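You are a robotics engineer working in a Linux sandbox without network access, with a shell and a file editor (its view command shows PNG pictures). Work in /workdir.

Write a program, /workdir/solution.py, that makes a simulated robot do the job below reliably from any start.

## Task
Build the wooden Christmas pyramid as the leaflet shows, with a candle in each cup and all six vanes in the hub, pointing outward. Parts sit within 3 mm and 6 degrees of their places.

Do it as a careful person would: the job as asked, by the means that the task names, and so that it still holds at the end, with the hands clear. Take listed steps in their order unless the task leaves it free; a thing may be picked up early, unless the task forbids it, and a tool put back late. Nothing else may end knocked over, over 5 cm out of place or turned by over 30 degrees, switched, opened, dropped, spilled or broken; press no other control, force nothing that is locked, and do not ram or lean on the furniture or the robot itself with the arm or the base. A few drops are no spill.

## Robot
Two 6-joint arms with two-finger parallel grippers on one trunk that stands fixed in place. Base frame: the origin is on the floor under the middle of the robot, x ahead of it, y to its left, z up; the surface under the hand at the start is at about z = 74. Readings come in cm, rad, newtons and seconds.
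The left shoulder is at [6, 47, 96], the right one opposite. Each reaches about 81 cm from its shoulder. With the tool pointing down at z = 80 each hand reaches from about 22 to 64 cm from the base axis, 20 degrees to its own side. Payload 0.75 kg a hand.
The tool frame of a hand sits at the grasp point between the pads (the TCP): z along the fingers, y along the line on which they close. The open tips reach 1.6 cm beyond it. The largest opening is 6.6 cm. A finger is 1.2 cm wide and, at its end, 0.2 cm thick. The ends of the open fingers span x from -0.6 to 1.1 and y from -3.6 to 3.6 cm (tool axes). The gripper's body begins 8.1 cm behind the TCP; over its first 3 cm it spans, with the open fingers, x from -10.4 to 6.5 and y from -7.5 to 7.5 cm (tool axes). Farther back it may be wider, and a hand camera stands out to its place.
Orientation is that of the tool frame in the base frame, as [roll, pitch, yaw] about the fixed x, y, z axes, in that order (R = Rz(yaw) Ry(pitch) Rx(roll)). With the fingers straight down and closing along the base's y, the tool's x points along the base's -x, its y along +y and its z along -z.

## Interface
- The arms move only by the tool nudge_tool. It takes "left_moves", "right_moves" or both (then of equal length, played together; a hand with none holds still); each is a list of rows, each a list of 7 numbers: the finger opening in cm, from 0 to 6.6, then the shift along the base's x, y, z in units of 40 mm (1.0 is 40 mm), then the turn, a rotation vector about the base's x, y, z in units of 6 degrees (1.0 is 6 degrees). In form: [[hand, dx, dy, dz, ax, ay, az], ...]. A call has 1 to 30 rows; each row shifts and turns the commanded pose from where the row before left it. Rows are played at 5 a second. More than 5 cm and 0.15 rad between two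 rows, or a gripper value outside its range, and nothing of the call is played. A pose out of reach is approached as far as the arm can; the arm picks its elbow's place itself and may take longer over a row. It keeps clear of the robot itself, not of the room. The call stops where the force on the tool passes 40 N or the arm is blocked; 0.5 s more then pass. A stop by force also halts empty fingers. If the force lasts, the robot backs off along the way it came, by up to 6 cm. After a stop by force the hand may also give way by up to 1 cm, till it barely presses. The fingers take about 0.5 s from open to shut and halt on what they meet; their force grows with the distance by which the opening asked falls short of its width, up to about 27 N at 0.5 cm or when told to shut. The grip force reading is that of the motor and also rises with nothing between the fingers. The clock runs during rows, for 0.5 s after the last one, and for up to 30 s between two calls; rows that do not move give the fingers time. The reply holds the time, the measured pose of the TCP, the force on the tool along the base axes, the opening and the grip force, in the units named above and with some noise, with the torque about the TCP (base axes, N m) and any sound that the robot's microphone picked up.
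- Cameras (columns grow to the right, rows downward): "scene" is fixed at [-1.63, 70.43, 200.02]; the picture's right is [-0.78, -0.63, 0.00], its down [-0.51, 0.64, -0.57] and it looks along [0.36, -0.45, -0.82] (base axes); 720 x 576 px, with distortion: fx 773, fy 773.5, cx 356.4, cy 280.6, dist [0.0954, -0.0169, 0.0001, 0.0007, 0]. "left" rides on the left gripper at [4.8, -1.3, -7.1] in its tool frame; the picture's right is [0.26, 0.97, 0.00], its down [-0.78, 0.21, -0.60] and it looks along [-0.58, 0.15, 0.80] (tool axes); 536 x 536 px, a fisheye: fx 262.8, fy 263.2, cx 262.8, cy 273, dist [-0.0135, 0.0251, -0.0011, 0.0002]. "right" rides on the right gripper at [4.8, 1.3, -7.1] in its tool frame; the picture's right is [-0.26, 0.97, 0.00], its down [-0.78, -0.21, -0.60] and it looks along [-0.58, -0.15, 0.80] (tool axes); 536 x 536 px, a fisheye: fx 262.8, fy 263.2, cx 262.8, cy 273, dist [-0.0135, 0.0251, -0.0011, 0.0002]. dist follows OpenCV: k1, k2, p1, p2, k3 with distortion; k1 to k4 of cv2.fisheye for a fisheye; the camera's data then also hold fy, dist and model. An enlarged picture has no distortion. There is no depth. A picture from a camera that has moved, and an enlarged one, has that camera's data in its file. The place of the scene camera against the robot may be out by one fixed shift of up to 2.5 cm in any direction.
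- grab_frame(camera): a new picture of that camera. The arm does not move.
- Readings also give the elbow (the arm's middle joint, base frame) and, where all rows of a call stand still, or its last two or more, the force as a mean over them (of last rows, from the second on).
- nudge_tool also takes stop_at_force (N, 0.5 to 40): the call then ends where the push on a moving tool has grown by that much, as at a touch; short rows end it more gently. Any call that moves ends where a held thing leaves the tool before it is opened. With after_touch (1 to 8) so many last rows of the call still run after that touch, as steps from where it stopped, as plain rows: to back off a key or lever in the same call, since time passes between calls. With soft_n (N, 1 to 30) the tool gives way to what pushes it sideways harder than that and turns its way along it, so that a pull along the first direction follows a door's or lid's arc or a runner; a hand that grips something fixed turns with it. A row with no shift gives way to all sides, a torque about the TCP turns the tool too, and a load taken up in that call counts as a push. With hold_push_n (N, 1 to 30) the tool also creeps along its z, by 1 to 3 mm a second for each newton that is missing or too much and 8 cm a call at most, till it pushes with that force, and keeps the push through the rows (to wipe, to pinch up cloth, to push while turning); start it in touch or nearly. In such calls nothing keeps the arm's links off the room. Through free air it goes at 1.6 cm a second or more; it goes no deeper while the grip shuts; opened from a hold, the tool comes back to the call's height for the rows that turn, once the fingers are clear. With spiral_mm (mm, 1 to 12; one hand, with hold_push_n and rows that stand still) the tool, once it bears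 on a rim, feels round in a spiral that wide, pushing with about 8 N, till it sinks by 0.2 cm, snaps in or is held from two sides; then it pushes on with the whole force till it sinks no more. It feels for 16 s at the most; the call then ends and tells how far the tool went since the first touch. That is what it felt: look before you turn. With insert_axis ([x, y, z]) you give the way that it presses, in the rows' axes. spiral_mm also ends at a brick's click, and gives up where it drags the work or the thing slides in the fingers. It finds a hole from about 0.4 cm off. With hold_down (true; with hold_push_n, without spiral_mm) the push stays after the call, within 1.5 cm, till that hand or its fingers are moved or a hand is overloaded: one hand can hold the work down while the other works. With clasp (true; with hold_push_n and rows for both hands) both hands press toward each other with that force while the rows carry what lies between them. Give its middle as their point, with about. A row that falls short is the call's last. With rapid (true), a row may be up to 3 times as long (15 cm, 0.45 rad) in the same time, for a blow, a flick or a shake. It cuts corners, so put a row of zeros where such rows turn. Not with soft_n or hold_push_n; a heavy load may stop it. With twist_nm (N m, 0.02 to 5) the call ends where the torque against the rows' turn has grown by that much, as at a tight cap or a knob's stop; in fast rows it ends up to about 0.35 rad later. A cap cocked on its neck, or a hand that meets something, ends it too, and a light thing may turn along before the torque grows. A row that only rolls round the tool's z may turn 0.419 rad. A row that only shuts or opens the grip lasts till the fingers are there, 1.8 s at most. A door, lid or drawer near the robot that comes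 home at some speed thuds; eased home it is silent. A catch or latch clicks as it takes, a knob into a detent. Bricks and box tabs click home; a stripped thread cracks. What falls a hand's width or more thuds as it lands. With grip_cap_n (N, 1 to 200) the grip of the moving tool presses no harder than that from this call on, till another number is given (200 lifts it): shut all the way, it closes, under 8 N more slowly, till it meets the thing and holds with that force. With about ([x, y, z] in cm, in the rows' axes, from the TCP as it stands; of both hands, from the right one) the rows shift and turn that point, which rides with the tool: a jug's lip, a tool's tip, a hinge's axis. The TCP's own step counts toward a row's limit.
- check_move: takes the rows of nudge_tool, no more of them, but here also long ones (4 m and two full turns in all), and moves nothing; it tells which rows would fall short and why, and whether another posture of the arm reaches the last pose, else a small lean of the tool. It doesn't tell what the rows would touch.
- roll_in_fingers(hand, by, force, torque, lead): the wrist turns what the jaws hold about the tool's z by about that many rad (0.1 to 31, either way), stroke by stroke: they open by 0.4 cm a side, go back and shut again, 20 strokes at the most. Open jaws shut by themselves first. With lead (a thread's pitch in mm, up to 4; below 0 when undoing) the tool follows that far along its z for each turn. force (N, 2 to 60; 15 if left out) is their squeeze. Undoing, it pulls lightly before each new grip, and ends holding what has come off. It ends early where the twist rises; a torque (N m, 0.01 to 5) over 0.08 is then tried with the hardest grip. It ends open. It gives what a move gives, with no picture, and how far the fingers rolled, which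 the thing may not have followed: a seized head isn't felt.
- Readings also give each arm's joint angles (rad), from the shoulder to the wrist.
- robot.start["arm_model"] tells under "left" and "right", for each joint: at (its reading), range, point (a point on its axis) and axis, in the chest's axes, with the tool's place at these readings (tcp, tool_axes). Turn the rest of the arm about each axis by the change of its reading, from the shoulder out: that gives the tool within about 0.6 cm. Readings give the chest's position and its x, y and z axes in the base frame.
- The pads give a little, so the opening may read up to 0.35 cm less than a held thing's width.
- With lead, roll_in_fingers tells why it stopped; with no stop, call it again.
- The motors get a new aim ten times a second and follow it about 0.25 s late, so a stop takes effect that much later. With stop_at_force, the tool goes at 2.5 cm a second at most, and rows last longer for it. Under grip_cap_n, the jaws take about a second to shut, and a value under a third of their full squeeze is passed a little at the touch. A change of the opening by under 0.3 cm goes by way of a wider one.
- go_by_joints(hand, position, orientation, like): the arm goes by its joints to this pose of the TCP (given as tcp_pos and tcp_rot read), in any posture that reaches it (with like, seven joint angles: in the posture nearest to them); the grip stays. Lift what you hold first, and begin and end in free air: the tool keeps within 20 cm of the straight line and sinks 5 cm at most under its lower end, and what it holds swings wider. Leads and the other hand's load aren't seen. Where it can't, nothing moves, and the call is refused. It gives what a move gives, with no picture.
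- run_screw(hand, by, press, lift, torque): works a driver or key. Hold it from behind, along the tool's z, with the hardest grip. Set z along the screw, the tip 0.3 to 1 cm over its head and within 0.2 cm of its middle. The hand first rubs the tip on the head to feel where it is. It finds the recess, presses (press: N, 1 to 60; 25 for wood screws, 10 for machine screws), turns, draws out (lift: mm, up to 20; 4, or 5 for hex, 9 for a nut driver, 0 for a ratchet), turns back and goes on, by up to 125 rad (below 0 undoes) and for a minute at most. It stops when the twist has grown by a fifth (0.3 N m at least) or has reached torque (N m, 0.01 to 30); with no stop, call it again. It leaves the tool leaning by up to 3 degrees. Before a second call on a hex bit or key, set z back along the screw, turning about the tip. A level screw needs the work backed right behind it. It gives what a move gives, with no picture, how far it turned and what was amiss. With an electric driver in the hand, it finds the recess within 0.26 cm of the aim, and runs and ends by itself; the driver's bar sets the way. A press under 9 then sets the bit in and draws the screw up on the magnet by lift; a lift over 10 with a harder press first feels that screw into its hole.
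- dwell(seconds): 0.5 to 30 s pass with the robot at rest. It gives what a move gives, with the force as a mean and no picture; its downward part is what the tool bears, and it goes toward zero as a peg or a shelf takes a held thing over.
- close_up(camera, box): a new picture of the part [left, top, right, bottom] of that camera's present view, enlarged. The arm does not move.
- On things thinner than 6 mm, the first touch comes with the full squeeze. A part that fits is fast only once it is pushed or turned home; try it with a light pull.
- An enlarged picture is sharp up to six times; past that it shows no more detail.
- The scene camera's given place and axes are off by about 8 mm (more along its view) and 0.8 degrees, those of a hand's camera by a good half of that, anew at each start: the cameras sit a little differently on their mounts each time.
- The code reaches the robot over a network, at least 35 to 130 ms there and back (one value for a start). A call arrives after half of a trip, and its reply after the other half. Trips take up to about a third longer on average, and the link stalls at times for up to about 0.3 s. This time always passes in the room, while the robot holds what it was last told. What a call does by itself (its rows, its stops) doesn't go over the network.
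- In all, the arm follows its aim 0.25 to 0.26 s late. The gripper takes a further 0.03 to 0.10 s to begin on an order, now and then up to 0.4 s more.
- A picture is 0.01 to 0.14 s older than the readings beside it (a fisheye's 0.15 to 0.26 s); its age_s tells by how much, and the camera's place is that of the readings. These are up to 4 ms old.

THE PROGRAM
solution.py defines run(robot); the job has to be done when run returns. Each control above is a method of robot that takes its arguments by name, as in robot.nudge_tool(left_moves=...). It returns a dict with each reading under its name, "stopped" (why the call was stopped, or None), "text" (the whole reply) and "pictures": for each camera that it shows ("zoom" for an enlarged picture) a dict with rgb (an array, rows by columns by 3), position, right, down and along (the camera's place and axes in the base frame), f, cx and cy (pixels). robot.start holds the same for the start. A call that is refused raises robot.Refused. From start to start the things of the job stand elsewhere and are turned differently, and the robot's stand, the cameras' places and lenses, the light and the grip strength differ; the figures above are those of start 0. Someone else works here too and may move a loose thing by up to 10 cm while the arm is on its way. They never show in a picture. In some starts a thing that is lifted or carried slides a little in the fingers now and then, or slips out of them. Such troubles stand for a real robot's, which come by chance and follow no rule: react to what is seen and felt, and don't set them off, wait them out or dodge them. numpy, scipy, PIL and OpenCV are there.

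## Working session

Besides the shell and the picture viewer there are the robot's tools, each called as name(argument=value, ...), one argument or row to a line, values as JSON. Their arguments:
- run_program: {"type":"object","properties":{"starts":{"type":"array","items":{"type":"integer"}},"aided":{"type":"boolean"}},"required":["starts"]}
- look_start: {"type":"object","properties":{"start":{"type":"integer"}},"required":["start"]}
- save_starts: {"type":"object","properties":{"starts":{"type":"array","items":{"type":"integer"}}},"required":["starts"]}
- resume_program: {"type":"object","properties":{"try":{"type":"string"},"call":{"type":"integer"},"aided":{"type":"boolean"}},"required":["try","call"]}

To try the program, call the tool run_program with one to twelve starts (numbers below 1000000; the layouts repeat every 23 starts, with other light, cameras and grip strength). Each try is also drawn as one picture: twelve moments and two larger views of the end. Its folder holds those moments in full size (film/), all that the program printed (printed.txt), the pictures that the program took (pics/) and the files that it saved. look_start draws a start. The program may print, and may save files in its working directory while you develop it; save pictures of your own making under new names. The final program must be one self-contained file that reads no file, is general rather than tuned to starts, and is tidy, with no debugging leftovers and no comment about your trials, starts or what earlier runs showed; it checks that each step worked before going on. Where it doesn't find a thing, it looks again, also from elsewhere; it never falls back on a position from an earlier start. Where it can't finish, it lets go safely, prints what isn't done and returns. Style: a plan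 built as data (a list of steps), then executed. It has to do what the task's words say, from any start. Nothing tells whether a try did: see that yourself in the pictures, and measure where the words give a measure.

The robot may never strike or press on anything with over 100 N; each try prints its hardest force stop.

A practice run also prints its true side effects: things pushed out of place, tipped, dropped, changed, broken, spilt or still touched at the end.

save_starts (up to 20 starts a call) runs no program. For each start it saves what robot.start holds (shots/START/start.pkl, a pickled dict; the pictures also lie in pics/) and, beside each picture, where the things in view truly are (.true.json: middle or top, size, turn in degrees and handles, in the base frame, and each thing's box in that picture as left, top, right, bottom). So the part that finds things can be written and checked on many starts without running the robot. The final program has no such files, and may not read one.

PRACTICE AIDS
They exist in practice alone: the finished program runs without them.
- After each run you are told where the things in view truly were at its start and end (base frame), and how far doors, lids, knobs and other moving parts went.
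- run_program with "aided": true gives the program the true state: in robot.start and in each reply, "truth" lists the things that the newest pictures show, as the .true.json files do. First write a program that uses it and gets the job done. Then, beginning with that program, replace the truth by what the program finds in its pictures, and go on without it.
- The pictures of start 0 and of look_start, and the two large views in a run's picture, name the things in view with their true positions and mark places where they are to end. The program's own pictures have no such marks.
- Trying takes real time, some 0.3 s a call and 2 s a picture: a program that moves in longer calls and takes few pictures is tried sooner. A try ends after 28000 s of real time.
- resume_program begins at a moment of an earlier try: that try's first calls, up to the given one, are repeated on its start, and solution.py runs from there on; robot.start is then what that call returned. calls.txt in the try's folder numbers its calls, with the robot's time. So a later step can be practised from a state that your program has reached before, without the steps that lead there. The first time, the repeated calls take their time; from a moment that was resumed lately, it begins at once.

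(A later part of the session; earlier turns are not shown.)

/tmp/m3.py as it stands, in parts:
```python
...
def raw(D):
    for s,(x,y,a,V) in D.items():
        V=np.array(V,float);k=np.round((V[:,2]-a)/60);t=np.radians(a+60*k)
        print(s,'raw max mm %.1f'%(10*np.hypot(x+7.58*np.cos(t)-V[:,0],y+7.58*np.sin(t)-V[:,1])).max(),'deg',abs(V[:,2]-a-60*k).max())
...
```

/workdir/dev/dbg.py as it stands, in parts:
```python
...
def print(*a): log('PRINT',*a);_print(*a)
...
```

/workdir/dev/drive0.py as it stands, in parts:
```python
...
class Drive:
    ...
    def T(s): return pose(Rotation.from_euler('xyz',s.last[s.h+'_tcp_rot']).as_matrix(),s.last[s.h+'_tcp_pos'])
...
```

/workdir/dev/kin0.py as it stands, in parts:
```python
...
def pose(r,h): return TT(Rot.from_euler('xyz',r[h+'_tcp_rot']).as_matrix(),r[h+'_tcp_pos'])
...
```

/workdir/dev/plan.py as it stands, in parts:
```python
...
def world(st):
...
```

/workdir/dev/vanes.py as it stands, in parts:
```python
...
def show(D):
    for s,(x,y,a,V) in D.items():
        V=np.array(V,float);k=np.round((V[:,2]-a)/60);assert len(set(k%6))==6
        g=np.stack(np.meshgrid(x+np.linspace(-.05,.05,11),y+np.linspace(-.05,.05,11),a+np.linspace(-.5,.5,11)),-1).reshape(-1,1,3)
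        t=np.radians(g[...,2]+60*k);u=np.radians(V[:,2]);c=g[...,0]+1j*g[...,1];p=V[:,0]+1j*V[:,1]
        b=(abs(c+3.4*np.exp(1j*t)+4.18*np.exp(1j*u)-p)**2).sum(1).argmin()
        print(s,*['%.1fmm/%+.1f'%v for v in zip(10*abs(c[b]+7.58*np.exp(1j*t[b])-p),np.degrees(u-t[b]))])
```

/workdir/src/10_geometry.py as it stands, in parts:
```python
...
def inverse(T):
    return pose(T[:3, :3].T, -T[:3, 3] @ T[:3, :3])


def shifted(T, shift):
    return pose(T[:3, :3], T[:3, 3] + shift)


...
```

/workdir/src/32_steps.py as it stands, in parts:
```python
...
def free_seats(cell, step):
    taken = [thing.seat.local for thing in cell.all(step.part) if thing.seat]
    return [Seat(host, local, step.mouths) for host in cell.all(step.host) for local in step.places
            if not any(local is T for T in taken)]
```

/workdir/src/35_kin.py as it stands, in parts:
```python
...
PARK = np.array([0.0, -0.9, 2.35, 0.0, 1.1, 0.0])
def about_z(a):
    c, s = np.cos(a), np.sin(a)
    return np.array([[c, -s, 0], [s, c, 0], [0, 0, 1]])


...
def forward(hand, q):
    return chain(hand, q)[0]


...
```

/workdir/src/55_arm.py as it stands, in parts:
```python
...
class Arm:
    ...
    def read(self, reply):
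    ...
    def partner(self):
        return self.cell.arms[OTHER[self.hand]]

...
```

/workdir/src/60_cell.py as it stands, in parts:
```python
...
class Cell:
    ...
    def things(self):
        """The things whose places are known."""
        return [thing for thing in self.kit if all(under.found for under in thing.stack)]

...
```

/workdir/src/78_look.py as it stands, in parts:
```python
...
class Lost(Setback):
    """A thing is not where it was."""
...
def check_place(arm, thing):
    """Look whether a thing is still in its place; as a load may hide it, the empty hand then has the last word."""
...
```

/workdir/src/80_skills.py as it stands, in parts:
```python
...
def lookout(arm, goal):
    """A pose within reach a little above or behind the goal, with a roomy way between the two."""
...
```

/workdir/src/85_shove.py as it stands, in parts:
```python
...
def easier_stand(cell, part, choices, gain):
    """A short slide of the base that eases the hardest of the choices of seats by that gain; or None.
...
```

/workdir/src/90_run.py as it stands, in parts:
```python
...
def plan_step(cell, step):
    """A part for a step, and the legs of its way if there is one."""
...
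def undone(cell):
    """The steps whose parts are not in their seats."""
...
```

View /workdir/ends_049_050.png

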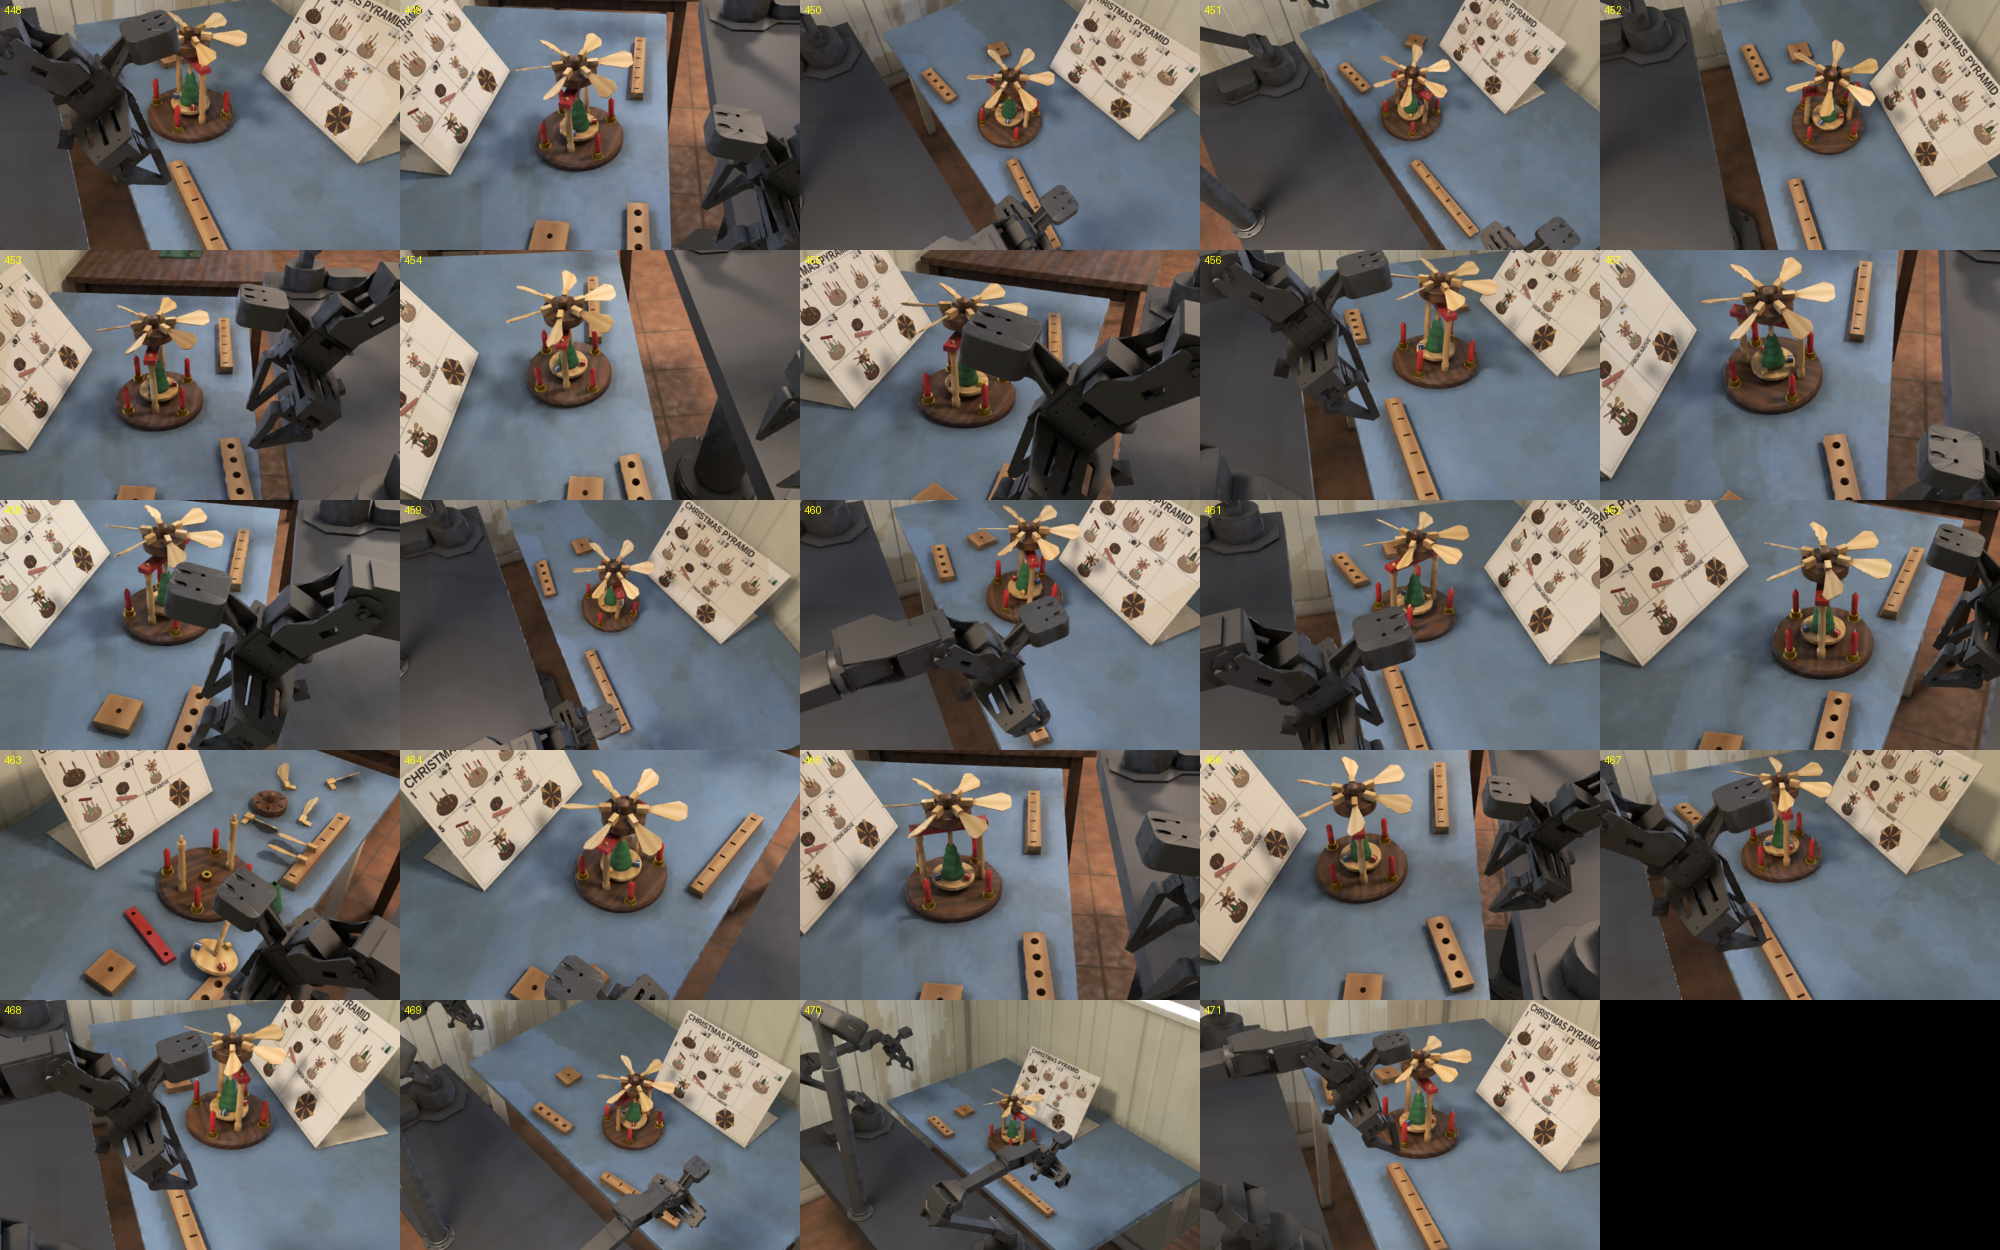

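```bash
cd /workdir; cat dev/lib.py | head -20; cat > dev/second.py <<'EOF'
import sys;ARGS=sys.argv[1:]
__name__='x';exec(open('/workdir/dev/plan.py').read())
N=Counter()
def travel(arm,goal): arm.T=goal
def sight(arms,things,points=None,jolt=1.0):
    if arms[0].held: raise Lost(things[0])
    N['asked']+=1
def legs_ok(t,legs):
    l=legs[-1];arm=l.arm;keep=t.parent,t.local
    t.parent,t.local=arm,inverse(l.grip.T);arm.opening=arm.width=l.grip.width;arm.partner.T=forward(arm.partner.hand,PARK)
    g=shifted(l.tool,(l.target.mouths[0]+2)*Z);arm.T=lookout(arm,g)
    N['all']+=1
    try: check_place(arm,l.target.host)
    except Lost: print('  ',seed,t.kind,arm.hand,'no viewpoint',l.target.host.T[:2,3].round(),flush=True)
    t.parent,t.local=keep;arm.T=forward(arm.hand,PARK)
def go(cell):
    for n in range(40):
        if not undone(cell): return True
        step=undone(cell)[0]
        t,legs=plan_step(cell,step);seats=free_seats(cell,step)
        st_=easier_stand(cell,t,[[s] for s in seats],0.6) if step.part=='candle' else None if legs else easier_stand(cell,t,[seats],10)
        if st_ is not None: st_=st_[3];B=cell.kit[0];B.nudges+=1;B.local=st_;continue
        if not legs: s=seats[0]
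        else:
            h=legs[-1].target.spin
            if h: H=legs[-1].target.host;H.local=H.local@pose(about_z(h));continue
            legs_ok(t,legs);s=legs[-1].target
        t.parent,t.local,t.seat=s.host,s.local,s
for seed in range(int(ARGS[0]),int(ARGS[1])):
    cell=world(str(103+seed%23))
    if len(cell.things)<19: continue
    print(seed,go(cell),dict(N),flush=True)
EOF
(timeout 400 python3 dev/second.py 0 6 > /tmp/s1.txt 2>&1 &) ; timeout 400 python3 dev/second.py 12 18 > /tmp/s2.txt 2>&1; sleep 5; cat /tmp/s1.txt /tmp/s2.txt
```

```text
import glob,os,sys,pickle,json,time
os.environ.setdefault('OPENBLAS_NUM_THREADS','1')
for _f in sorted(glob.glob('/workdir/src/*.py')): exec(compile(open(_f).read(),_f,'exec'))
np.set_printoptions(precision=3,suppress=True,linewidth=200)
0 True {'all': 14, 'asked': 14}
1 True {'all': 28, 'asked': 28}
2 True {'all': 42, 'asked': 42}
12 True {'all': 14, 'asked': 14}
14 True {'all': 27, 'asked': 27}
15 True {'all': 41, 'asked': 41}
16 True {'all': 55, 'asked': 55}
17 True {'all': 69, 'asked': 69}
```

```bash
sleep 20; cat /tmp/s1.txt; cd /workdir; python3 -c "
import importlib.util,sys
s=importlib.util.spec_from_file_location('s','solution.py');m=importlib.util.module_from_spec(s);s.loader.exec_module(m);print(m.run,m.check_place)"; awk 'length>120' solution.py | wc -l; cp solution.py bak/solution_051.py; rm -rf bak/src_l; cp -r src bak/src_l; md5sum solution.py
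```

```text
0 True {'all': 14, 'asked': 14}
1 True {'all': 28, 'asked': 28}
2 True {'all': 42, 'asked': 42}
3 True {'all': 56, 'asked': 56}
<function run at 0x7f75a9532700> <function check_place at 0x7f75a9530720>
0
99f6a8cced1318029f686332112eb848  solution.py
```

run_program(
  starts=[463,500,501,502,503,504,505,506,507,508,509,510],
)

```text
start 463: the program ran to its end; ended at 2088 s after 1353 calls; force stops 0; side effects: none; picture: runs/051_start463/film.png
truly, at the start (base frame, cm): pyramid base middle [59.5, 11.7, 83.0], turned -103.0 degrees; small red candle middle [39.1, 44.3, 78.1], turned -95.0 degrees; small red candle middle [38.8, 40.3, 78.1], turned -95.0 degrees; small red candle middle [38.5, 36.3, 78.1], turned -95.0 degrees; small red candle middle [38.2, 32.3, 78.1], turned -95.0 degrees; carousel spindle middle [49.9, 52.9, 83.9], turned -22.0 degrees; turned fir middle [41.2, 9.0, 78.0], turned -88.0 degrees; red crossbar middle [57.0, 30.5, 74.6], turned -18.0 degrees; fan hub middle [58.3, -21.9, 76.6], turned -70.0 degrees; fan vane middle [56.2, -13.3, 75.0], turned 174.0 degrees; fan vane middle [44.5, -5.6, 76.6], turned 0.0 degrees; fan vane middle [44.4, -10.6, 76.6], turned 0.0 degrees; fan vane middle [48.2, -25.4, 75.0], turned -83.0 degrees; fan vane middle [60.7, -35.7, 75.0], turned -52.0 degrees; fan vane middle [47.0, -43.7, 75.0], turned -124.0 degrees; vane block middle [40.2, -13.1, 75.3], turned -90.0 degrees
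truly, at the end (base frame, cm): pyramid base middle [57.3, 4.0, 83.0], turned -97.0 degrees; small red candle middle [62.9, -3.3, 79.8], turned 12.0 degrees; small red candle middle [64.6, 9.5, 79.8], turned -67.0 degrees; small red candle middle [50.1, -1.7, 79.8], turned 98.0 degrees; small red candle middle [51.7, 11.2, 79.8], turned -85.0 degrees; carousel spindle middle [57.3, 4.0, 86.1], turned 28.0 degrees; turned fir middle [57.4, 4.0, 82.6], turned -4.0 degrees; red crossbar middle [57.4, 4.0, 91.1], turned -97.0 degrees; fan hub middle [57.4, 4.0, 95.8], turned 24.0 degrees; fan vane middle [64.3, 7.1, 95.5], turned 24.0 degrees; fan vane middle [58.3, 11.5, 95.5], turned 82.0 degrees; fan vane middle [51.2, 8.4, 95.5], turned 145.0 degrees; fan vane middle [63.5, -0.4, 95.5], turned -36.0 degrees; fan vane middle [56.6, -3.5, 95.5], turned -96.0 degrees; fan vane middle [50.5, 0.9, 95.5], turned -156.0 degrees; candle block middle [38.7, 38.4, 75.0], turned -94.0 degrees
Setback: the base is not where it was
The pyramid is built.

start 500: the program ran to its end; ended at 1884 s after 1283 calls; force stops 0; side effects: none; picture: runs/051_start500/film.png
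truly, at the start (base frame, cm): pyramid base middle [59.5, 6.6, 83.0], turned 89.0 degrees; small red candle middle [39.5, 41.6, 78.1], turned -86.0 degrees; small red candle middle [39.8, 37.6, 78.1], turned -86.0 degrees; small red candle middle [40.1, 33.7, 78.1], turned -86.0 degrees; small red candle middle [40.4, 29.7, 78.1], turned -86.0 degrees; carousel spindle middle [50.5, 35.0, 84.4], turned -98.0 degrees; turned fir middle [58.2, 23.2, 78.0], turned -99.0 degrees; red crossbar middle [66.7, 34.4, 74.6], turned -89.0 degrees; fan hub middle [63.0, -12.2, 76.6], turned 170.0 degrees; fan vane middle [49.2, -12.6, 76.6], turned -3.0 degrees; fan vane middle [51.7, -22.2, 75.0], turned -10.0 degrees; fan vane middle [38.0, -18.1, 75.0], turned -101.0 degrees; fan vane middle [72.8, -29.6, 75.0], turned 169.0 degrees; fan vane middle [38.1, 6.5, 75.0], turned 51.0 degrees; fan vane middle [47.7, -47.2, 75.0], turned -128.0 degrees; candle block middle [39.9, 35.6, 75.0], turned -86.0 degrees
truly, at the end (base frame, cm): pyramid base middle [51.8, 0.6, 83.0], turned 83.0 degrees; small red candle middle [57.6, -6.6, 79.8], turned -96.0 degrees; small red candle middle [59.1, 6.2, 79.8], turned -67.0 degrees; small red candle middle [46.1, 7.8, 79.8], turned -85.0 degrees; small red candle middle [44.6, -5.1, 79.8], turned 154.0 degrees; carousel spindle middle [51.8, 0.6, 86.1], turned 17.0 degrees; turned fir middle [51.9, 0.6, 82.6], turned -113.0 degrees; red crossbar middle [51.9, 0.5, 91.1], turned -97.0 degrees; fan hub middle [51.9, 0.5, 95.8], turned 11.0 degrees; fan vane middle [46.9, 6.3, 95.5], turned 131.0 degrees; fan vane middle [44.4, -0.9, 95.5], turned -169.0 degrees; fan vane middle [49.5, -6.7, 95.5], turned -107.0 degrees; fan vane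 middle [59.3, 1.9, 95.5], turned 11.0 degrees; fan vane middle [54.4, 7.7, 95.5], turned 71.0 degrees; fan vane middle [56.8, -5.2, 95.4], turned -49.0 degrees; candle block middle [39.9, 35.7, 75.0], turned -86.0 degrees
The pyramid is built.

start 501: the program ran to its end; ended at 1622 s after 1141 calls; force stops 0; side effects: none; picture: runs/051_start501/film.png
truly, at the start (base frame, cm): pyramid base middle [52.0, -5.0, 83.0], turned -90.0 degrees; small red candle middle [34.9, 28.7, 78.1], turned -90.0 degrees; small red candle middle [35.0, 24.7, 78.1], turned -90.0 degrees; small red candle middle [35.0, 20.7, 78.1], turned -90.0 degrees; small red candle middle [35.0, 16.7, 78.1], turned -90.0 degrees; carousel spindle middle [49.7, 33.5, 83.4], turned 138.0 degrees; turned fir middle [36.0, 2.2, 78.0], turned -19.0 degrees; red crossbar middle [65.8, 16.1, 74.6], turned 142.0 degrees; fan hub middle [61.9, -24.2, 76.6], turned -158.0 degrees; fan vane middle [40.1, -21.4, 76.6], turned 13.0 degrees; fan vane middle [41.2, -26.3, 76.6], turned 13.0 degrees; fan vane middle [60.2, -40.2, 75.0], turned 33.0 degrees; fan vane middle [43.4, -36.0, 76.6], turned 13.0 degrees; fan vane middle [33.6, -8.4, 75.0], turned 18.0 degrees; fan vane middle [37.5, -55.0, 75.0], turned 136.0 degrees; candle block middle [35.0, 22.7, 75.0], turned -90.0 degrees
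truly, at the end (base frame, cm): pyramid base middle [52.0, -5.0, 83.0], turned -90.0 degrees; small red candle middle [45.5, -11.5, 79.8], turned 105.0 degrees; small red candle middle [58.5, -11.5, 79.8], turned -105.0 degrees; small red candle middle [58.6, 1.5, 79.8], turned -16.0 degrees; small red candle middle [45.5, 1.5, 79.8], turned -135.0 degrees; carousel spindle middle [52.1, -5.0, 86.1], turned 31.0 degrees; turned fir middle [52.1, -4.9, 82.6], turned -118.0 degrees; red crossbar middle [52.1, -5.0, 91.1], turned 90.0 degrees; fan hub middle [52.1, -5.0, 95.8], turned 69.0 degrees; fan vane middle [49.3, -12.1, 95.5], turned -111.0 degrees; fan vane middle [54.7, 2.1, 95.5], turned 69.0 degrees; fan vane middle [59.5, -3.8, 95.5], turned 9.0 degrees; fan vane middle [44.5, -6.0, 95.5], turned -174.0 degrees; fan vane middle [47.4, 1.0, 95.5], turned 128.0 degrees; fan vane middle [56.8, -10.9, 95.5], turned -51.0 degrees; vane block middle [38.6, -34.5, 75.3], turned -77.0 degrees
Setback: the vane is not where it was
The pyramid is built.

start 502: the program ran to its end; ended at 1867 s after 1310 calls; force stops 0; side effects: none; picture: runs/051_start502/film.png
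truly, at the start (base frame, cm): pyramid base middle [56.5, 1.6, 83.0], turned -114.0 degrees; small red candle middle [34.4, 27.4, 78.1], turned -92.0 degrees; small red candle middle [34.3, 23.4, 78.1], turned -92.0 degrees; small red candle middle [34.2, 19.4, 78.1], turned -92.0 degrees; small red candle middle [34.1, 15.4, 78.1], turned -92.0 degrees; carousel spindle middle [65.5, 34.7, 83.4], turned -60.0 degrees; turned fir middle [36.1, 7.4, 78.0], turned -179.0 degrees; red crossbar middle [44.7, 30.4, 74.6], turned -83.0 degrees; fan hub middle [57.0, -20.6, 76.6], turned 88.0 degrees; fan vane middle [32.1, -7.0, 75.0], turned 152.0 degrees; fan vane middle [41.2, -21.5, 76.6], turned 0.0 degrees; fan vane middle [47.0, -33.2, 75.0], turned 53.0 degrees; fan vane middle [66.4, -32.1, 75.0], turned 111.0 degrees; fan vane middle [30.1, -24.8, 75.0], turned 81.0 degrees; fan vane middle [44.7, -48.0, 75.0], turned -168.0 degrees; candle block middle [34.2, 21.4, 75.0], turned -92.0 degrees
truly, at the end (base frame, cm): pyramid base middle [50.9, -0.2, 83.0], turned -83.0 degrees; small red candle middle [58.2, -5.8, 79.8], turned -68.0 degrees; small red candle middle [56.6, 7.0, 79.8], turned -9.0 degrees; small red candle middle [45.2, -7.4, 79.8], turned -9.0 degrees; small red candle middle [43.7, 5.5, 79.8], turned -85.0 degrees; carousel spindle middle [50.9, -0.1, 86.1], turned -84.0 degrees; turned fir middle [50.9, -0.1, 82.6], turned -47.0 degrees; red crossbar middle [50.9, -0.1, 91.1], turned -83.0 degrees; fan hub middle [50.9, -0.2, 95.8], turned -33.0 degrees; fan vane middle [44.5, 3.9, 95.5], turned 147.0 degrees; fan vane middle [44.2, -3.7, 95.5], turned -153.0 degrees; fan vane middle [50.8, -7.8, 95.5], turned -90.0 degrees; fan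 vane middle [57.6, 3.3, 95.5], turned 27.0 degrees; fan vane middle [57.4, -4.2, 95.5], turned -31.0 degrees; fan vane middle [51.2, 7.4, 95.5], turned 87.0 degrees; vane block middle [36.9, -29.0, 75.3], turned -90.0 degrees
Setback: the jaws missed the vane
The pyramid is built.

start 503: the program ran to its end; ended at 1846 s after 1251 calls; force stops 0; side effects: none; picture: runs/051_start503/film.png
truly, at the start (base frame, cm): pyramid base middle [54.0, -0.8, 83.0], turned -8.0 degrees; small red candle middle [34.5, 28.3, 78.1], turned -73.0 degrees; small red candle middle [35.7, 24.5, 78.1], turned -73.0 degrees; small red candle middle [36.9, 20.7, 78.1], turned -73.0 degrees; small red candle middle [38.1, 16.9, 78.1], turned -73.0 degrees; carousel spindle middle [56.9, 42.6, 83.4], turned 111.0 degrees; turned fir middle [48.9, 21.1, 78.0], turned -47.0 degrees; red crossbar middle [69.4, 27.4, 74.6], turned 100.0 degrees; fan hub middle [58.7, -22.9, 76.6], turned 164.0 degrees; fan vane middle [32.8, -13.9, 75.0], turned -154.0 degrees; fan vane middle [61.1, -38.3, 75.0], turned 78.0 degrees; fan vane middle [43.7, -57.4, 75.0], turned 167.0 degrees; fan vane middle [45.7, -23.1, 75.0], turned 72.0 degrees; fan vane middle [34.6, -3.0, 75.0], turned 39.0 degrees; fan vane middle [54.1, -37.3, 75.0], turned -128.0 degrees; candle block middle [36.3, 22.6, 75.0], turned -73.0 degrees
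truly, at the end (base frame, cm): pyramid base middle [54.1, -0.9, 83.0], turned -8.0 degrees; small red candle middle [48.6, 6.5, 79.8], turned -129.0 degrees; small red candle middle [59.6, -8.2, 79.8], turned -95.0 degrees; small red candle middle [61.4, 4.7, 79.8], turned 52.0 degrees; small red candle middle [46.7, -6.4, 79.8], turned 33.0 degrees; carousel spindle middle [54.1, -0.8, 86.1], turned -20.0 degrees; turned fir middle [54.1, -0.8, 82.6], turned -139.0 degrees; red crossbar middle [54.1, -0.9, 91.1], turned -8.0 degrees; fan hub middle [54.1, -0.9, 95.8], turned -43.0 degrees; fan vane middle [48.5, 4.3, 95.5], turned 137.0 degrees; fan vane middle [52.6, -8.3, 95.5], turned -100.0 degrees; fan vane middle [59.7, -6.0, 95.5], turned -42.0 degrees; fan vane middle [61.3, 1.4, 95.5], turned 17.0 degrees; fan vane middle [55.7, 6.5, 95.5], turned 77.0 degrees; fan vane middle [46.9, -3.1, 95.5], turned -163.0 degrees; vane block middle [37.0, -29.0, 75.3], turned -90.0 degrees
The pyramid is built.

start 504: the program ran to its end; ended at 1897 s after 1275 calls; force stops 0; side effects: none; picture: runs/051_start504/film.png
truly, at the start (base frame, cm): pyramid base middle [49.8, -5.7, 83.0], turned 80.0 degrees; small red candle middle [34.0, 30.8, 78.1], turned -94.0 degrees; small red candle middle [33.8, 26.8, 78.1], turned -94.0 degrees; small red candle middle [33.5, 22.8, 78.1], turned -94.0 degrees; small red candle middle [33.2, 18.8, 78.1], turned -94.0 degrees; carousel spindle middle [47.4, 25.5, 84.4], turned -96.0 degrees; turned fir middle [39.2, 39.4, 78.0], turned -53.0 degrees; red crossbar middle [53.8, 16.6, 74.6], turned 178.0 degrees; fan hub middle [30.4, -12.1, 76.6], turned 85.0 degrees; fan vane middle [25.5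, -27.8, 75.0], turned 87.0 degrees; fan vane middle [30.5, 1.7, 75.0], turned -62.0 degrees; fan vane middle [53.9, -57.6, 75.0], turned -129.0 degrees; fan vane middle [41.0, -41.9, 75.0], turned -178.0 degrees; fan vane middle [50.8, -25.6, 75.0], turned 100.0 degrees; fan vane middle [28.1, -48.5, 75.0], turned -92.0 degrees; candle block middle [33.6, 24.8, 75.0], turned -94.0 degrees
truly, at the end (base frame, cm): pyramid base middle [49.8, -5.7, 83.0], turned 80.0 degrees; small red candle middle [42.3, -11.0, 79.8], turned 110.0 degrees; small red candle middle [57.3, -0.4, 79.8], turned 110.0 degrees; small red candle middle [55.1, -13.1, 79.8], turned -72.0 degrees; small red candle middle [44.5, 1.9, 79.8], turned -103.0 degrees; carousel spindle middle [49.8, -5.6, 86.1], turned 29.0 degrees; turned fir middle [49.8, -5.6, 82.6], turned -164.0 degrees; red crossbar middle [49.8, -5.7, 91.1], turned 80.0 degrees; fan hub middle [49.8, -5.6, 95.8], turned -179.0 degrees; fan vane middle [46.3, -12.4, 95.5], turned -117.0 degrees; fan vane middle [57.4, -5.5, 95.5], turned 1.0 degrees; fan vane middle [53.8, -12.1, 95.5], turned -58.0 degrees; fan vane middle [42.2, -5.8, 95.5], turned -179.0 degrees; fan vane middle [53.5, 1.0, 95.5], turned 61.0 degrees; fan vane middle [45.9, 0.9, 95.5], turned 121.0 degrees; vane block middle [32.0, -34.0, 75.3], turned -90.0 degrees
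The pyramid is built.

start 505: the program ran to its end; ended at 1892 s after 1281 calls; force stops 0; side effects: none; picture: runs/051_start505/film.png
truly, at the start (base frame, cm): pyramid base middle [51.4, 0.7, 83.0], turned -93.0 degrees; small red candle middle [33.3, 27.8, 78.1], turned -95.0 degrees; small red candle middle [32.9, 23.8, 78.1], turned -95.0 degrees; small red candle middle [32.6, 19.9, 78.1], turned -95.0 degrees; small red candle middle [32.2, 15.9, 78.1], turned -95.0 degrees; carousel spindle middle [47.0, 20.4, 83.9], turned -72.0 degrees; turned fir middle [41.5, 42.7, 78.0], turned 41.0 degrees; red crossbar middle [66.5, 22.6, 74.6], turned 86.0 degrees; fan hub middle [62.7, -29.6, 76.6], turned 7.0 degrees; fan vane middle [32.7, -46.7, 75.0], turned -93.0 degrees; fan vane middle [34.1, -9.5, 75.0], turned -139.0 degrees; fan vane middle [31.2, 4.6, 75.0], turned 76.0 degrees; fan vane middle [62.9, -17.8, 75.0], turned -21.0 degrees; fan vane middle [41.2, -36.5, 76.6], turned 0.0 degrees; fan vane middle [54.3, -44.0, 75.0], turned 144.0 degrees; candle block middle [32.7, 21.8, 75.0], turned -95.0 degrees
truly, at the end (base frame, cm): pyramid base middle [51.4, 0.7, 83.0], turned -93.0 degrees; small red candle middle [57.6, -6.1, 79.8], turned -123.0 degrees; small red candle middle [58.3, 6.8, 79.8], turned 102.0 degrees; small red candle middle [44.6, -5.4, 79.8], turned -1.0 degrees; small red candle middle [45.3, 7.6, 79.8], turned -95.0 degrees; carousel spindle middle [51.4, 0.7, 86.1], turned -121.0 degrees; turned fir middle [51.5, 0.7, 82.6], turned -166.0 degrees; red crossbar middle [51.5, 0.6, 91.1], turned 87.0 degrees; fan hub middle [51.4, 0.7, 95.8], turned -107.0 degrees; fan vane middle [44.0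, -1.0, 95.5], turned -167.0 degrees; fan vane middle [49.3, -6.6, 95.5], turned -104.0 degrees; fan vane middle [53.6, 7.9, 95.5], turned 73.0 degrees; fan vane middle [58.8, 2.4, 95.5], turned 13.0 degrees; fan vane middle [46.2, 6.2, 95.5], turned 133.0 degrees; fan vane middle [56.6, -4.8, 95.5], turned -47.0 degrees; vane block middle [37.1, -29.0, 75.3], turned -90.0 degrees
Setback: the left arm has met something
The pyramid is built.

start 506: the program ran to its end; ended at 1610 s after 1117 calls; force stops 0; side effects: none; picture: runs/051_start506/film.png
truly, at the start (base frame, cm): pyramid base middle [51.9, 6.3, 83.0], turned -102.0 degrees; small red candle middle [35.3, 35.8, 78.1], turned -97.0 degrees; small red candle middle [34.8, 31.8, 78.1], turned -97.0 degrees; small red candle middle [34.3, 27.9, 78.1], turned -97.0 degrees; small red candle middle [33.8, 23.9, 78.1], turned -97.0 degrees; carousel spindle middle [43.1, 35.7, 83.4], turned -73.0 degrees; turned fir middle [60.2, 24.9, 78.0], turned -69.0 degrees; red crossbar middle [69.0, 39.8, 74.6], turned 152.0 degrees; fan hub middle [55.5, -17.7, 76.6], turned -89.0 degrees; fan vane middle [41.2, -11.1, 76.6], turned -2.0 degrees; fan vane middle [41.1, -16.1, 76.6], turned -2.0 degrees; fan vane middle [58.9, -28.5, 75.0], turned 35.0 degrees; fan vane middle [31.7, -28.4, 75.9], turned -62.0 degrees; fan vane middle [47.2, -30.5, 75.0], turned -23.0 degrees; fan vane middle [46.9, -46.0, 75.0], turned 50.0 degrees; vane block middle [36.6, -23.5, 75.3], turned -92.0 degrees
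truly, at the end (base frame, cm): pyramid base middle [52.0, 6.3, 83.0], turned -102.0 degrees; small red candle middle [56.9, -1.4, 79.8], turned -167.0 degrees; small red candle middle [47.0, 14.1, 79.8], turned 138.0 degrees; small red candle middle [59.8, 11.2, 79.8], turned 108.0 degrees; small red candle middle [44.2, 1.3, 79.8], turned -163.0 degrees; carousel spindle middle [51.9, 6.3, 86.1], turned 98.0 degrees; turned fir middle [52.0, 6.2, 82.6], turned -19.0 degrees; red crossbar middle [52.0, 6.3, 91.1], turned 78.0 degrees; fan hub middle [51.9, 6.3, 95.8], turned -30.0 degrees; fan vane middle [45.3, 10.1, 95.5], turned 150.0 degrees; fan vane middle [52.1, 13.9, 95.5], turned 88.0 degrees; fan vane middle [58.5, 2.5, 95.5], turned -30.0 degrees; fan vane middle [58.5, 10.0, 95.5], turned 29.0 degrees; fan vane middle [51.9, -1.3, 95.5], turned -90.0 degrees; fan vane middle [45.4, 2.5, 95.5], turned -150.0 degrees; candle block middle [34.7, 29.9, 75.0], turned -98.0 degrees
The pyramid is built.

start 507: the program ran to its end; ended at 1545 s after 1083 calls; force stops 0; side effects: none; picture: runs/051_start507/film.png
truly, at the start (base frame, cm): pyramid base middle [52.9, 11.3, 83.0], turned -167.0 degrees; small red candle middle [32.8, 41.7, 78.1], turned -74.0 degrees; small red candle middle [33.9, 37.8, 78.1], turned -74.0 degrees; small red candle middle [35.0, 34.0, 78.1], turned -74.0 degrees; small red candle middle [36.1, 30.1, 78.1], turned -74.0 degrees; carousel spindle middle [50.3, 43.9, 84.4], turned -89.0 degrees; turned fir middle [63.3, 30.7, 78.0], turned -76.0 degrees; red crossbar middle [67.5, 45.6, 74.6], turned -149.0 degrees; fan hub middle [64.5, -9.1, 76.6], turned -3.0 degrees; fan vane middle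 [46.8, -11.7, 75.0], turned 90.0 degrees; fan vane middle [34.2, 18.9, 75.0], turned -110.0 degrees; fan vane middle [32.7, -32.8, 75.0], turned -101.0 degrees; fan vane middle [35.8, -6.6, 76.0], turned -96.0 degrees; fan vane middle [57.1, -21.1, 75.0], turned -178.0 degrees; fan vane middle [43.2, -34.5, 75.3], turned 85.0 degrees; spindle block middle [50.3, 43.9, 75.0], turned -89.0 degrees
truly, at the end (base frame, cm): pyramid base middle [48.2, 12.4, 83.0], turned 172.0 degrees; small red candle middle [42.7, 19.9, 79.8], turned -23.0 degrees; small red candle middle [55.6, 17.9, 79.8], turned -158.0 degrees; small red candle middle [53.7, 5.0, 79.8], turned 92.0 degrees; small red candle middle [40.8, 6.9, 79.8], turned -104.0 degrees; carousel spindle middle [48.2, 12.4, 86.1], turned -113.0 degrees; turned fir middle [48.3, 12.4, 82.6], turned -175.0 degrees; red crossbar middle [48.2, 12.5, 91.1], turned 172.0 degrees; fan hub middle [48.2, 12.5, 95.8], turned 60.0 degrees; fan vane middle [40.6, 12.5, 95.5], turned -180.0 degrees; fan vane middle [52.0, 5.9, 95.5], turned -60.0 degrees; fan vane middle [51.9, 19.0, 95.5], turned 60.0 degrees; fan vane middle [44.4, 5.9, 95.5], turned -120.0 degrees; fan vane middle [44.5, 19.1, 95.5], turned 118.0 degrees; fan vane middle [55.7, 12.4, 95.5], turned 0.0 degrees; candle block middle [34.7, 35.7, 75.0], turned -75.0 degrees
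The pyramid is built.

start 508: the program ran to its end; ended at 2337 s after 1501 calls; force stops 0; side effects: none; picture: runs/051_start508/film.png
truly, at the start (base frame, cm): pyramid base middle [57.2, 16.5, 83.0], turned -87.0 degrees; small red candle middle [41.2, 44.8, 78.1], turned -81.0 degrees; small red candle middle [41.9, 40.8, 78.1], turned -81.0 degrees; small red candle middle [42.5, 36.9, 78.1], turned -81.0 degrees; small red candle middle [43.1, 32.9, 78.1], turned -81.0 degrees; carousel spindle middle [55.9, 59.5, 83.4], turned -160.0 degrees; turned fir middle [60.1, 36.7, 78.0], turned -21.0 degrees; red crossbar middle [75.9, 36.8, 74.6], turned -91.0 degrees; fan hub middle [68.2, -13.3, 76.6], turned -43.0 degrees; fan vane middle [36.6, -15.3, 75.0], turned -100.0 degrees; fan vane middle [52.0, -1.0, 75.0], turned -51.0 degrees; fan vane middle [38.6, 13.2, 75.0], turned 95.0 degrees; fan vane middle [52.5, -33.1, 75.0], turned -124.0 degrees; fan vane middle [54.3, -14.0, 75.0], turned -97.0 degrees; fan vane middle [45.8, -23.8, 76.6], turned 0.0 degrees; vane block middle [41.6, -11.3, 75.3], turned -90.0 degrees
truly, at the end (base frame, cm): pyramid base middle [54.4, 17.8, 83.0], turned -82.0 degrees; small red candle middle [61.7, 12.2, 79.8], turned -52.0 degrees; small red candle middle [60.0, 25.1, 79.8], turned 8.0 degrees; small red candle middle [48.8, 10.4, 79.8], turned -97.0 degrees; small red candle middle [47.0, 23.3, 79.8], turned -97.0 degrees; carousel spindle middle [54.3, 17.8, 86.1], turned 111.0 degrees; turned fir middle [54.3, 17.8, 82.6], turned -63.0 degrees; red crossbar middle [54.4, 17.9, 91.1], turned -82.0 degrees; fan hub middle [54.3, 17.8, 95.8], turned 89.0 degrees; fan vane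 middle [47.8, 21.7, 95.5], turned 149.0 degrees; fan vane middle [54.6, 25.4, 95.5], turned 87.0 degrees; fan vane middle [54.3, 10.2, 95.5], turned -91.0 degrees; fan vane middle [60.9, 13.9, 95.5], turned -31.0 degrees; fan vane middle [61.0, 21.5, 95.5], turned 28.0 degrees; fan vane middle [47.7, 14.1, 95.5], turned -151.0 degrees; candle block middle [42.3, 38.8, 75.0], turned -81.0 degrees
Setback: the left arm stopped in row 12 (left hand): the held thing left the tool; the commanded pose is now the measured one
Setback: the fir is not where it was
Setback: the crossbar does not get down to the table here
The pyramid is built.

start 509: the program ran to its end; ended at 1904 s after 1269 calls; force stops 0; side effects: none; picture: runs/051_start509/film.png
truly, at the start (base frame, cm): pyramid base middle [59.5, 11.7, 83.0], turned -103.0 degrees; small red candle middle [39.1, 44.3, 78.1], turned -95.0 degrees; small red candle middle [38.8, 40.3, 78.1], turned -95.0 degrees; small red candle middle [38.5, 36.3, 78.1], turned -95.0 degrees; small red candle middle [38.2, 32.3, 78.1], turned -95.0 degrees; carousel spindle middle [49.9, 52.9, 83.9], turned -22.0 degrees; turned fir middle [41.2, 9.0, 78.0], turned -88.0 degrees; red crossbar middle [57.0, 30.5, 74.6], turned -18.0 degrees; fan hub middle [58.3, -21.9, 76.6], turned -70.0 degrees; fan vane middle [56.2, -13.3, 75.0], turned 174.0 degrees; fan vane middle [44.5, -5.6, 76.6], turned 0.0 degrees; fan vane middle [44.4, -10.6, 76.6], turned 0.0 degrees; fan vane middle [48.2, -25.4, 75.0], turned -83.0 degrees; fan vane middle [60.7, -35.7, 75.0], turned -52.0 degrees; fan vane middle [47.0, -43.7, 75.0], turned -124.0 degrees; vane block middle [40.2, -13.1, 75.3], turned -90.0 degrees
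truly, at the end (base frame, cm): pyramid base middle [55.5, 11.0, 83.0], turned -112.0 degrees; small red candle middle [59.1, 2.6, 79.8], turned 170.0 degrees; small red candle middle [64.0, 14.5, 79.8], turned -82.0 degrees; small red candle middle [47.0, 7.4, 79.8], turned -85.0 degrees; small red candle middle [51.9, 19.5, 79.8], turned -84.0 degrees; carousel spindle middle [55.5, 11.0, 86.1], turned -147.0 degrees; turned fir middle [55.5, 10.9, 82.6], turned -108.0 degrees; red crossbar middle [55.5, 11.0, 91.1], turned -112.0 degrees; fan hub middle [55.5, 11.0, 95.8], turned 28.0 degrees; fan vane middle [62.2, 14.5, 95.5], turned 27.0 degrees; fan vane middle [55.9, 18.5, 95.5], turned 86.0 degrees; fan vane middle [49.0, 14.9, 95.5], turned 148.0 degrees; fan vane middle [61.9, 7.0, 95.5], turned -32.0 degrees; fan vane middle [55.3, 3.4, 95.5], turned -92.0 degrees; fan vane middle [48.8, 7.3, 95.5], turned -152.0 degrees; candle block middle [38.7, 38.2, 75.0], turned -95.0 degrees
The pyramid is built.

start 510: the program ran to its end; ended at 1731 s after 1237 calls; force stops 0; side effects: none; picture: runs/051_start510/film.png
truly, at the start (base frame, cm): pyramid base middle [48.3, 2.4, 83.0], turned -90.0 degrees; small red candle middle [39.4, 40.8, 78.1], turned -96.0 degrees; small red candle middle [39.0, 36.9, 78.1], turned -96.0 degrees; small red candle middle [38.5, 32.9, 78.1], turned -96.0 degrees; small red candle middle [38.1, 28.9, 78.1], turned -96.0 degrees; carousel spindle middle [57.7, 42.9, 83.9], turned -80.0 degrees; turned fir middle [48.1, 21.7, 78.0], turned 7.0 degrees; red crossbar middle [58.7, 24.7, 74.6], turned 110.0 degrees; fan hub middle [61.0, -15.7, 76.6], turned -171.0 degrees; fan vane middle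 [31.4, 16.3, 75.0], turned -130.0 degrees; fan vane middle [32.3, -9.2, 76.0], turned 98.0 degrees; fan vane middle [32.4, -49.7, 75.0], turned 138.0 degrees; fan vane middle [48.0, -27.1, 75.0], turned -11.0 degrees; fan vane middle [33.5, -24.0, 76.6], turned -4.0 degrees; fan vane middle [49.8, -43.6, 75.0], turned -31.0 degrees; vane block middle [29.9, -16.2, 75.3], turned -94.0 degrees
truly, at the end (base frame, cm): pyramid base middle [48.3, 2.4, 83.0], turned -90.0 degrees; small red candle middle [41.8, 8.8, 79.8], turned -166.0 degrees; small red candle middle [54.8, 8.9, 79.8], turned 0.0 degrees; small red candle middle [41.9, -4.2, 79.8], turned 15.0 degrees; small red candle middle [54.9, -4.1, 79.8], turned -164.0 degrees; carousel spindle middle [48.4, 2.4, 86.1], turned 138.0 degrees; turned fir middle [48.4, 2.5, 82.6], turned 123.0 degrees; red crossbar middle [48.4, 2.4, 91.1], turned 90.0 degrees; fan hub middle [48.3, 2.4, 95.8], turned 87.0 degrees; fan vane middle [41.8, 6.3, 95.5], turned 150.0 degrees; fan vane middle [48.1, -5.2, 95.5], turned -91.0 degrees; fan vane middle [55.1, 5.9, 95.5], turned 27.0 degrees; fan vane middle [54.7, -1.7, 95.5], turned -33.0 degrees; fan vane middle [41.6, -1.1, 95.5], turned -153.0 degrees; fan vane middle [48.7, 10.0, 95.5], turned 87.0 degrees; candle block middle [38.9, 34.9, 75.0], turned -97.0 degrees
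The pyramid is built.
```

```bash
cd /workdir; cat > /tmp/m4.py <<'EOF'
import sys;sys.path.insert(0,'/workdir/dev');sys.path.insert(0,'/tmp')
from vanes import show
from m3 import raw
D={463:(57.4,4,24,[(64.3,7.1,24),(58.3,11.5,82),(51.2,8.4,145),(63.5,-.4,-36),(56.6,-3.5,-96),(50.5,.9,-156)]),
500:(51.9,.5,11,[(46.9,6.3,131),(44.4,-.9,-169),(49.5,-6.7,-107),(59.3,1.9,11),(54.4,7.7,71),(56.8,-5.2,-49)]),
501:(52.1,-5,69,[(49.3,-12.1,-111),(54.7,2.1,69),(59.5,-3.8,9),(44.5,-6,-174),(47.4,1,128),(56.8,-10.9,-51)]),
502:(50.9,-.2,-33,[(44.5,3.9,147),(44.2,-3.7,-153),(50.8,-7.8,-90),(57.6,3.3,27),(57.4,-4.2,-31),(51.2,7.4,87)]),
503:(54.1,-.9,-43,[(48.5,4.3,137),(52.6,-8.3,-100),(59.7,-6,-42),(61.3,1.4,17),(55.7,6.5,77),(46.9,-3.1,-163)]),
504:(49.8,-5.6,-179,[(46.3,-12.4,-117),(57.4,-5.5,1),(53.8,-12.1,-58),(42.2,-5.8,-179),(53.5,1,61),(45.9,.9,121)]),
505:(51.4,.7,-107,[(44,-1,-167),(49.3,-6.6,-104),(53.6,7.9,73),(58.8,2.4,13),(46.2,6.2,133),(56.6,-4.8,-47)]),
506:(51.9,6.3,-30,[(45.3,10.1,150),(52.1,13.9,88),(58.5,2.5,-30),(58.5,10,29),(51.9,-1.3,-90),(45.4,2.5,-150)]),
507:(48.2,12.5,60,[(40.6,12.5,-180),(52,5.9,-60),(51.9,19,60),(44.4,5.9,-120),(44.5,19.1,118),(55.7,12.4,0)]),
508:(54.3,17.8,89,[(47.8,21.7,149),(54.6,25.4,87),(54.3,10.2,-91),(60.9,13.9,-31),(61,21.5,28),(47.7,14.1,-151)]),
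509:(55.5,11,28,[(62.2,14.5,27),(55.9,18.5,86),(49,14.9,148),(61.9,7,-32),(55.3,3.4,-92),(48.8,7.3,-152)]),
510:(48.3,2.4,87,[(41.8,6.3,150),(48.1,-5.2,-91),(55.1,5.9,27),(54.7,-1.7,-33),(41.6,-1.1,-153),(48.7,10,87)])}
show(D);raw(D)
EOF
python3 /tmp/m4.py; cat dev/vanes.py | head -20; cat dev/tl.py; cat raw.py; head -5 runs/051_start505/calls.txt | cut -c1-250; ls runs/051_start505/pics | head -8
```

```text
463 0.3mm/-0.3 1.8mm/-2.3 0.4mm/+0.7 0.4mm/-0.3 0.4mm/-0.3 0.3mm/-0.3
500 0.4mm/+0.5 0.4mm/+0.5 1.9mm/+2.5 0.1mm/+0.5 0.4mm/+0.5 0.5mm/+0.5
501 0.4mm/+0.1 0.8mm/+0.1 0.4mm/+0.1 1.7mm/-2.9 1.4mm/-0.9 0.1mm/+0.1
502 0.3mm/-0.5 0.2mm/-0.5 2.3mm/+2.5 0.2mm/-0.5 1.3mm/+1.5 0.4mm/-0.5
503 0.5mm/-0.5 1.7mm/+2.5 0.4mm/+0.5 0.1mm/-0.5 0.3mm/-0.5 0.8mm/-0.5
504 1.6mm/+1.7 0.3mm/-0.3 0.5mm/+0.7 0.4mm/-0.3 0.4mm/-0.3 0.7mm/-0.3
505 0.2mm/+0.0 1.4mm/+3.0 0.4mm/+0.0 0.3mm/+0.0 0.4mm/+0.0 0.7mm/+0.0
506 0.6mm/+0.0 1.8mm/-2.0 0.2mm/+0.0 0.8mm/-1.0 0.2mm/+0.0 0.4mm/+0.0
507 0.5mm/+0.0 0.5mm/+0.0 0.5mm/+0.0 0.3mm/+0.0 1.6mm/-2.0 0.6mm/+0.0
508 0.5mm/-0.5 1.8mm/-2.5 0.3mm/-0.5 0.7mm/-0.5 0.7mm/-1.5 0.6mm/-0.5
509 0.8mm/-1.5 2.1mm/-2.5 0.3mm/-0.5 0.5mm/-0.5 0.3mm/-0.5 0.4mm/-0.5
510 2.2mm/+2.5 1.0mm/+1.5 0.5mm/-0.5 0.4mm/-0.5 0.1mm/-0.5 0.5mm/-0.5
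463 raw max mm 1.1 deg 2.0
500 raw max mm 0.8 deg 2.0
501 raw max mm 2.2 deg 3.0
502 raw max mm 3.0 deg 3.0
503 raw max mm 2.1 deg 3.0
504 raw max mm 2.4 deg 2.0
505 raw max mm 1.3 deg 3.0
506 raw max mm 2.0 deg 2.0
507 raw max mm 1.3 deg 2.0
508 raw max mm 1.7 deg 2.0
509 raw max mm 1.6 deg 2.0
510 raw max mm 2.7 deg 3.0
"""Vane offsets from mm-rounded truth: hub centre and turn are refined within their rounding by the well-centred vanes."""
import numpy as np
def show(D):
    for s,(x,y,a,V) in D.items():
        V=np.array(V,float);k=np.round((V[:,2]-a)/60);assert len(set(k%6))==6
        g=np.stack(np.meshgrid(x+np.linspace(-.05,.05,11),y+np.linspace(-.05,.05,11),a+np.linspace(-.5,.5,11)),-1).reshape(-1,1,3)
        t=np.radians(g[...,2]+60*k);u=np.radians(V[:,2]);c=g[...,0]+1j*g[...,1];p=V[:,0]+1j*V[:,1]
        b=(abs(c+3.4*np.exp(1j*t)+4.18*np.exp(1j*u)-p)**2).sum(1).argmin()
        print(s,*['%.1fmm/%+.1f'%v for v in zip(10*abs(c[b]+7.58*np.exp(1j*t[b])-p),np.degrees(u-t[b]))])
"""tl.py RUN from to: calls with picture numbers and camera places."""
import sys,glob,os,json
d='/workdir/runs/%s/'%sys.argv[1].replace('_','_start');a,b=map(int,sys.argv[2:4])
fs=iter(sorted((f for f in glob.glob(d+'pics/*.png') if '/000_' not in f),key=lambda f:int(os.path.basename(f).split('_')[0])));out=[];n=0
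for l in open(d+'calls.txt'):
    w=l.split()
    if w[-1] in('close_up','grab_frame'):
        f=next(fs);p=json.load(open(f[:-3]+'json'))['position']
        if a<=int(w[0])<=b and (len(sys.argv)<5 or w[-1]=='grab_frame'): out.append('n'*(n>0)+(str(n) if n>1 else '')+f" {w[0]}@{float(w[1]):.0f}=#{os.path.basename(f).replace('_','')[:-4].lstrip('0').rstrip('oomefight')}({p[0]:.0f},{p[1]:.0f},{p[2]:.0f})")
        n=0
    n+=w[-1]=='nudge_tool'
print(*out)
import sys,cv2,numpy as np,glob
run=sys.argv[1].replace('_','_start');cols=int(sys.argv[2]);size=int(sys.argv[3]);ims=[]
for n in sys.argv[4:]:
    im=cv2.resize(cv2.imread(glob.glob(f'/workdir/runs/{run}/pics/{int(n):03d}_*.png')[0]),(size,size),interpolation=cv2.INTER_AREA)
    cv2.putText(im,n,(4,16),0,.5,(255,255,255),1,cv2.LINE_AA);ims.append(im)
ims+=[0*ims[0]]*(-len(ims)%cols)
cv2.imwrite('/workdir/m.png',np.vstack([np.hstack(ims[i:i+cols]) for i in range(0,len(ims),cols)]))
1 1.0 s nudge_tool
2 2.0 s nudge_tool
3 6.8 s nudge_tool
4 9.6 s nudge_tool
5 10.7 s dwell
000_left.json
000_left.png
000_right.json
000_right.png
000_scene.json
000_scene.png
007_left.json
007_left.png
```

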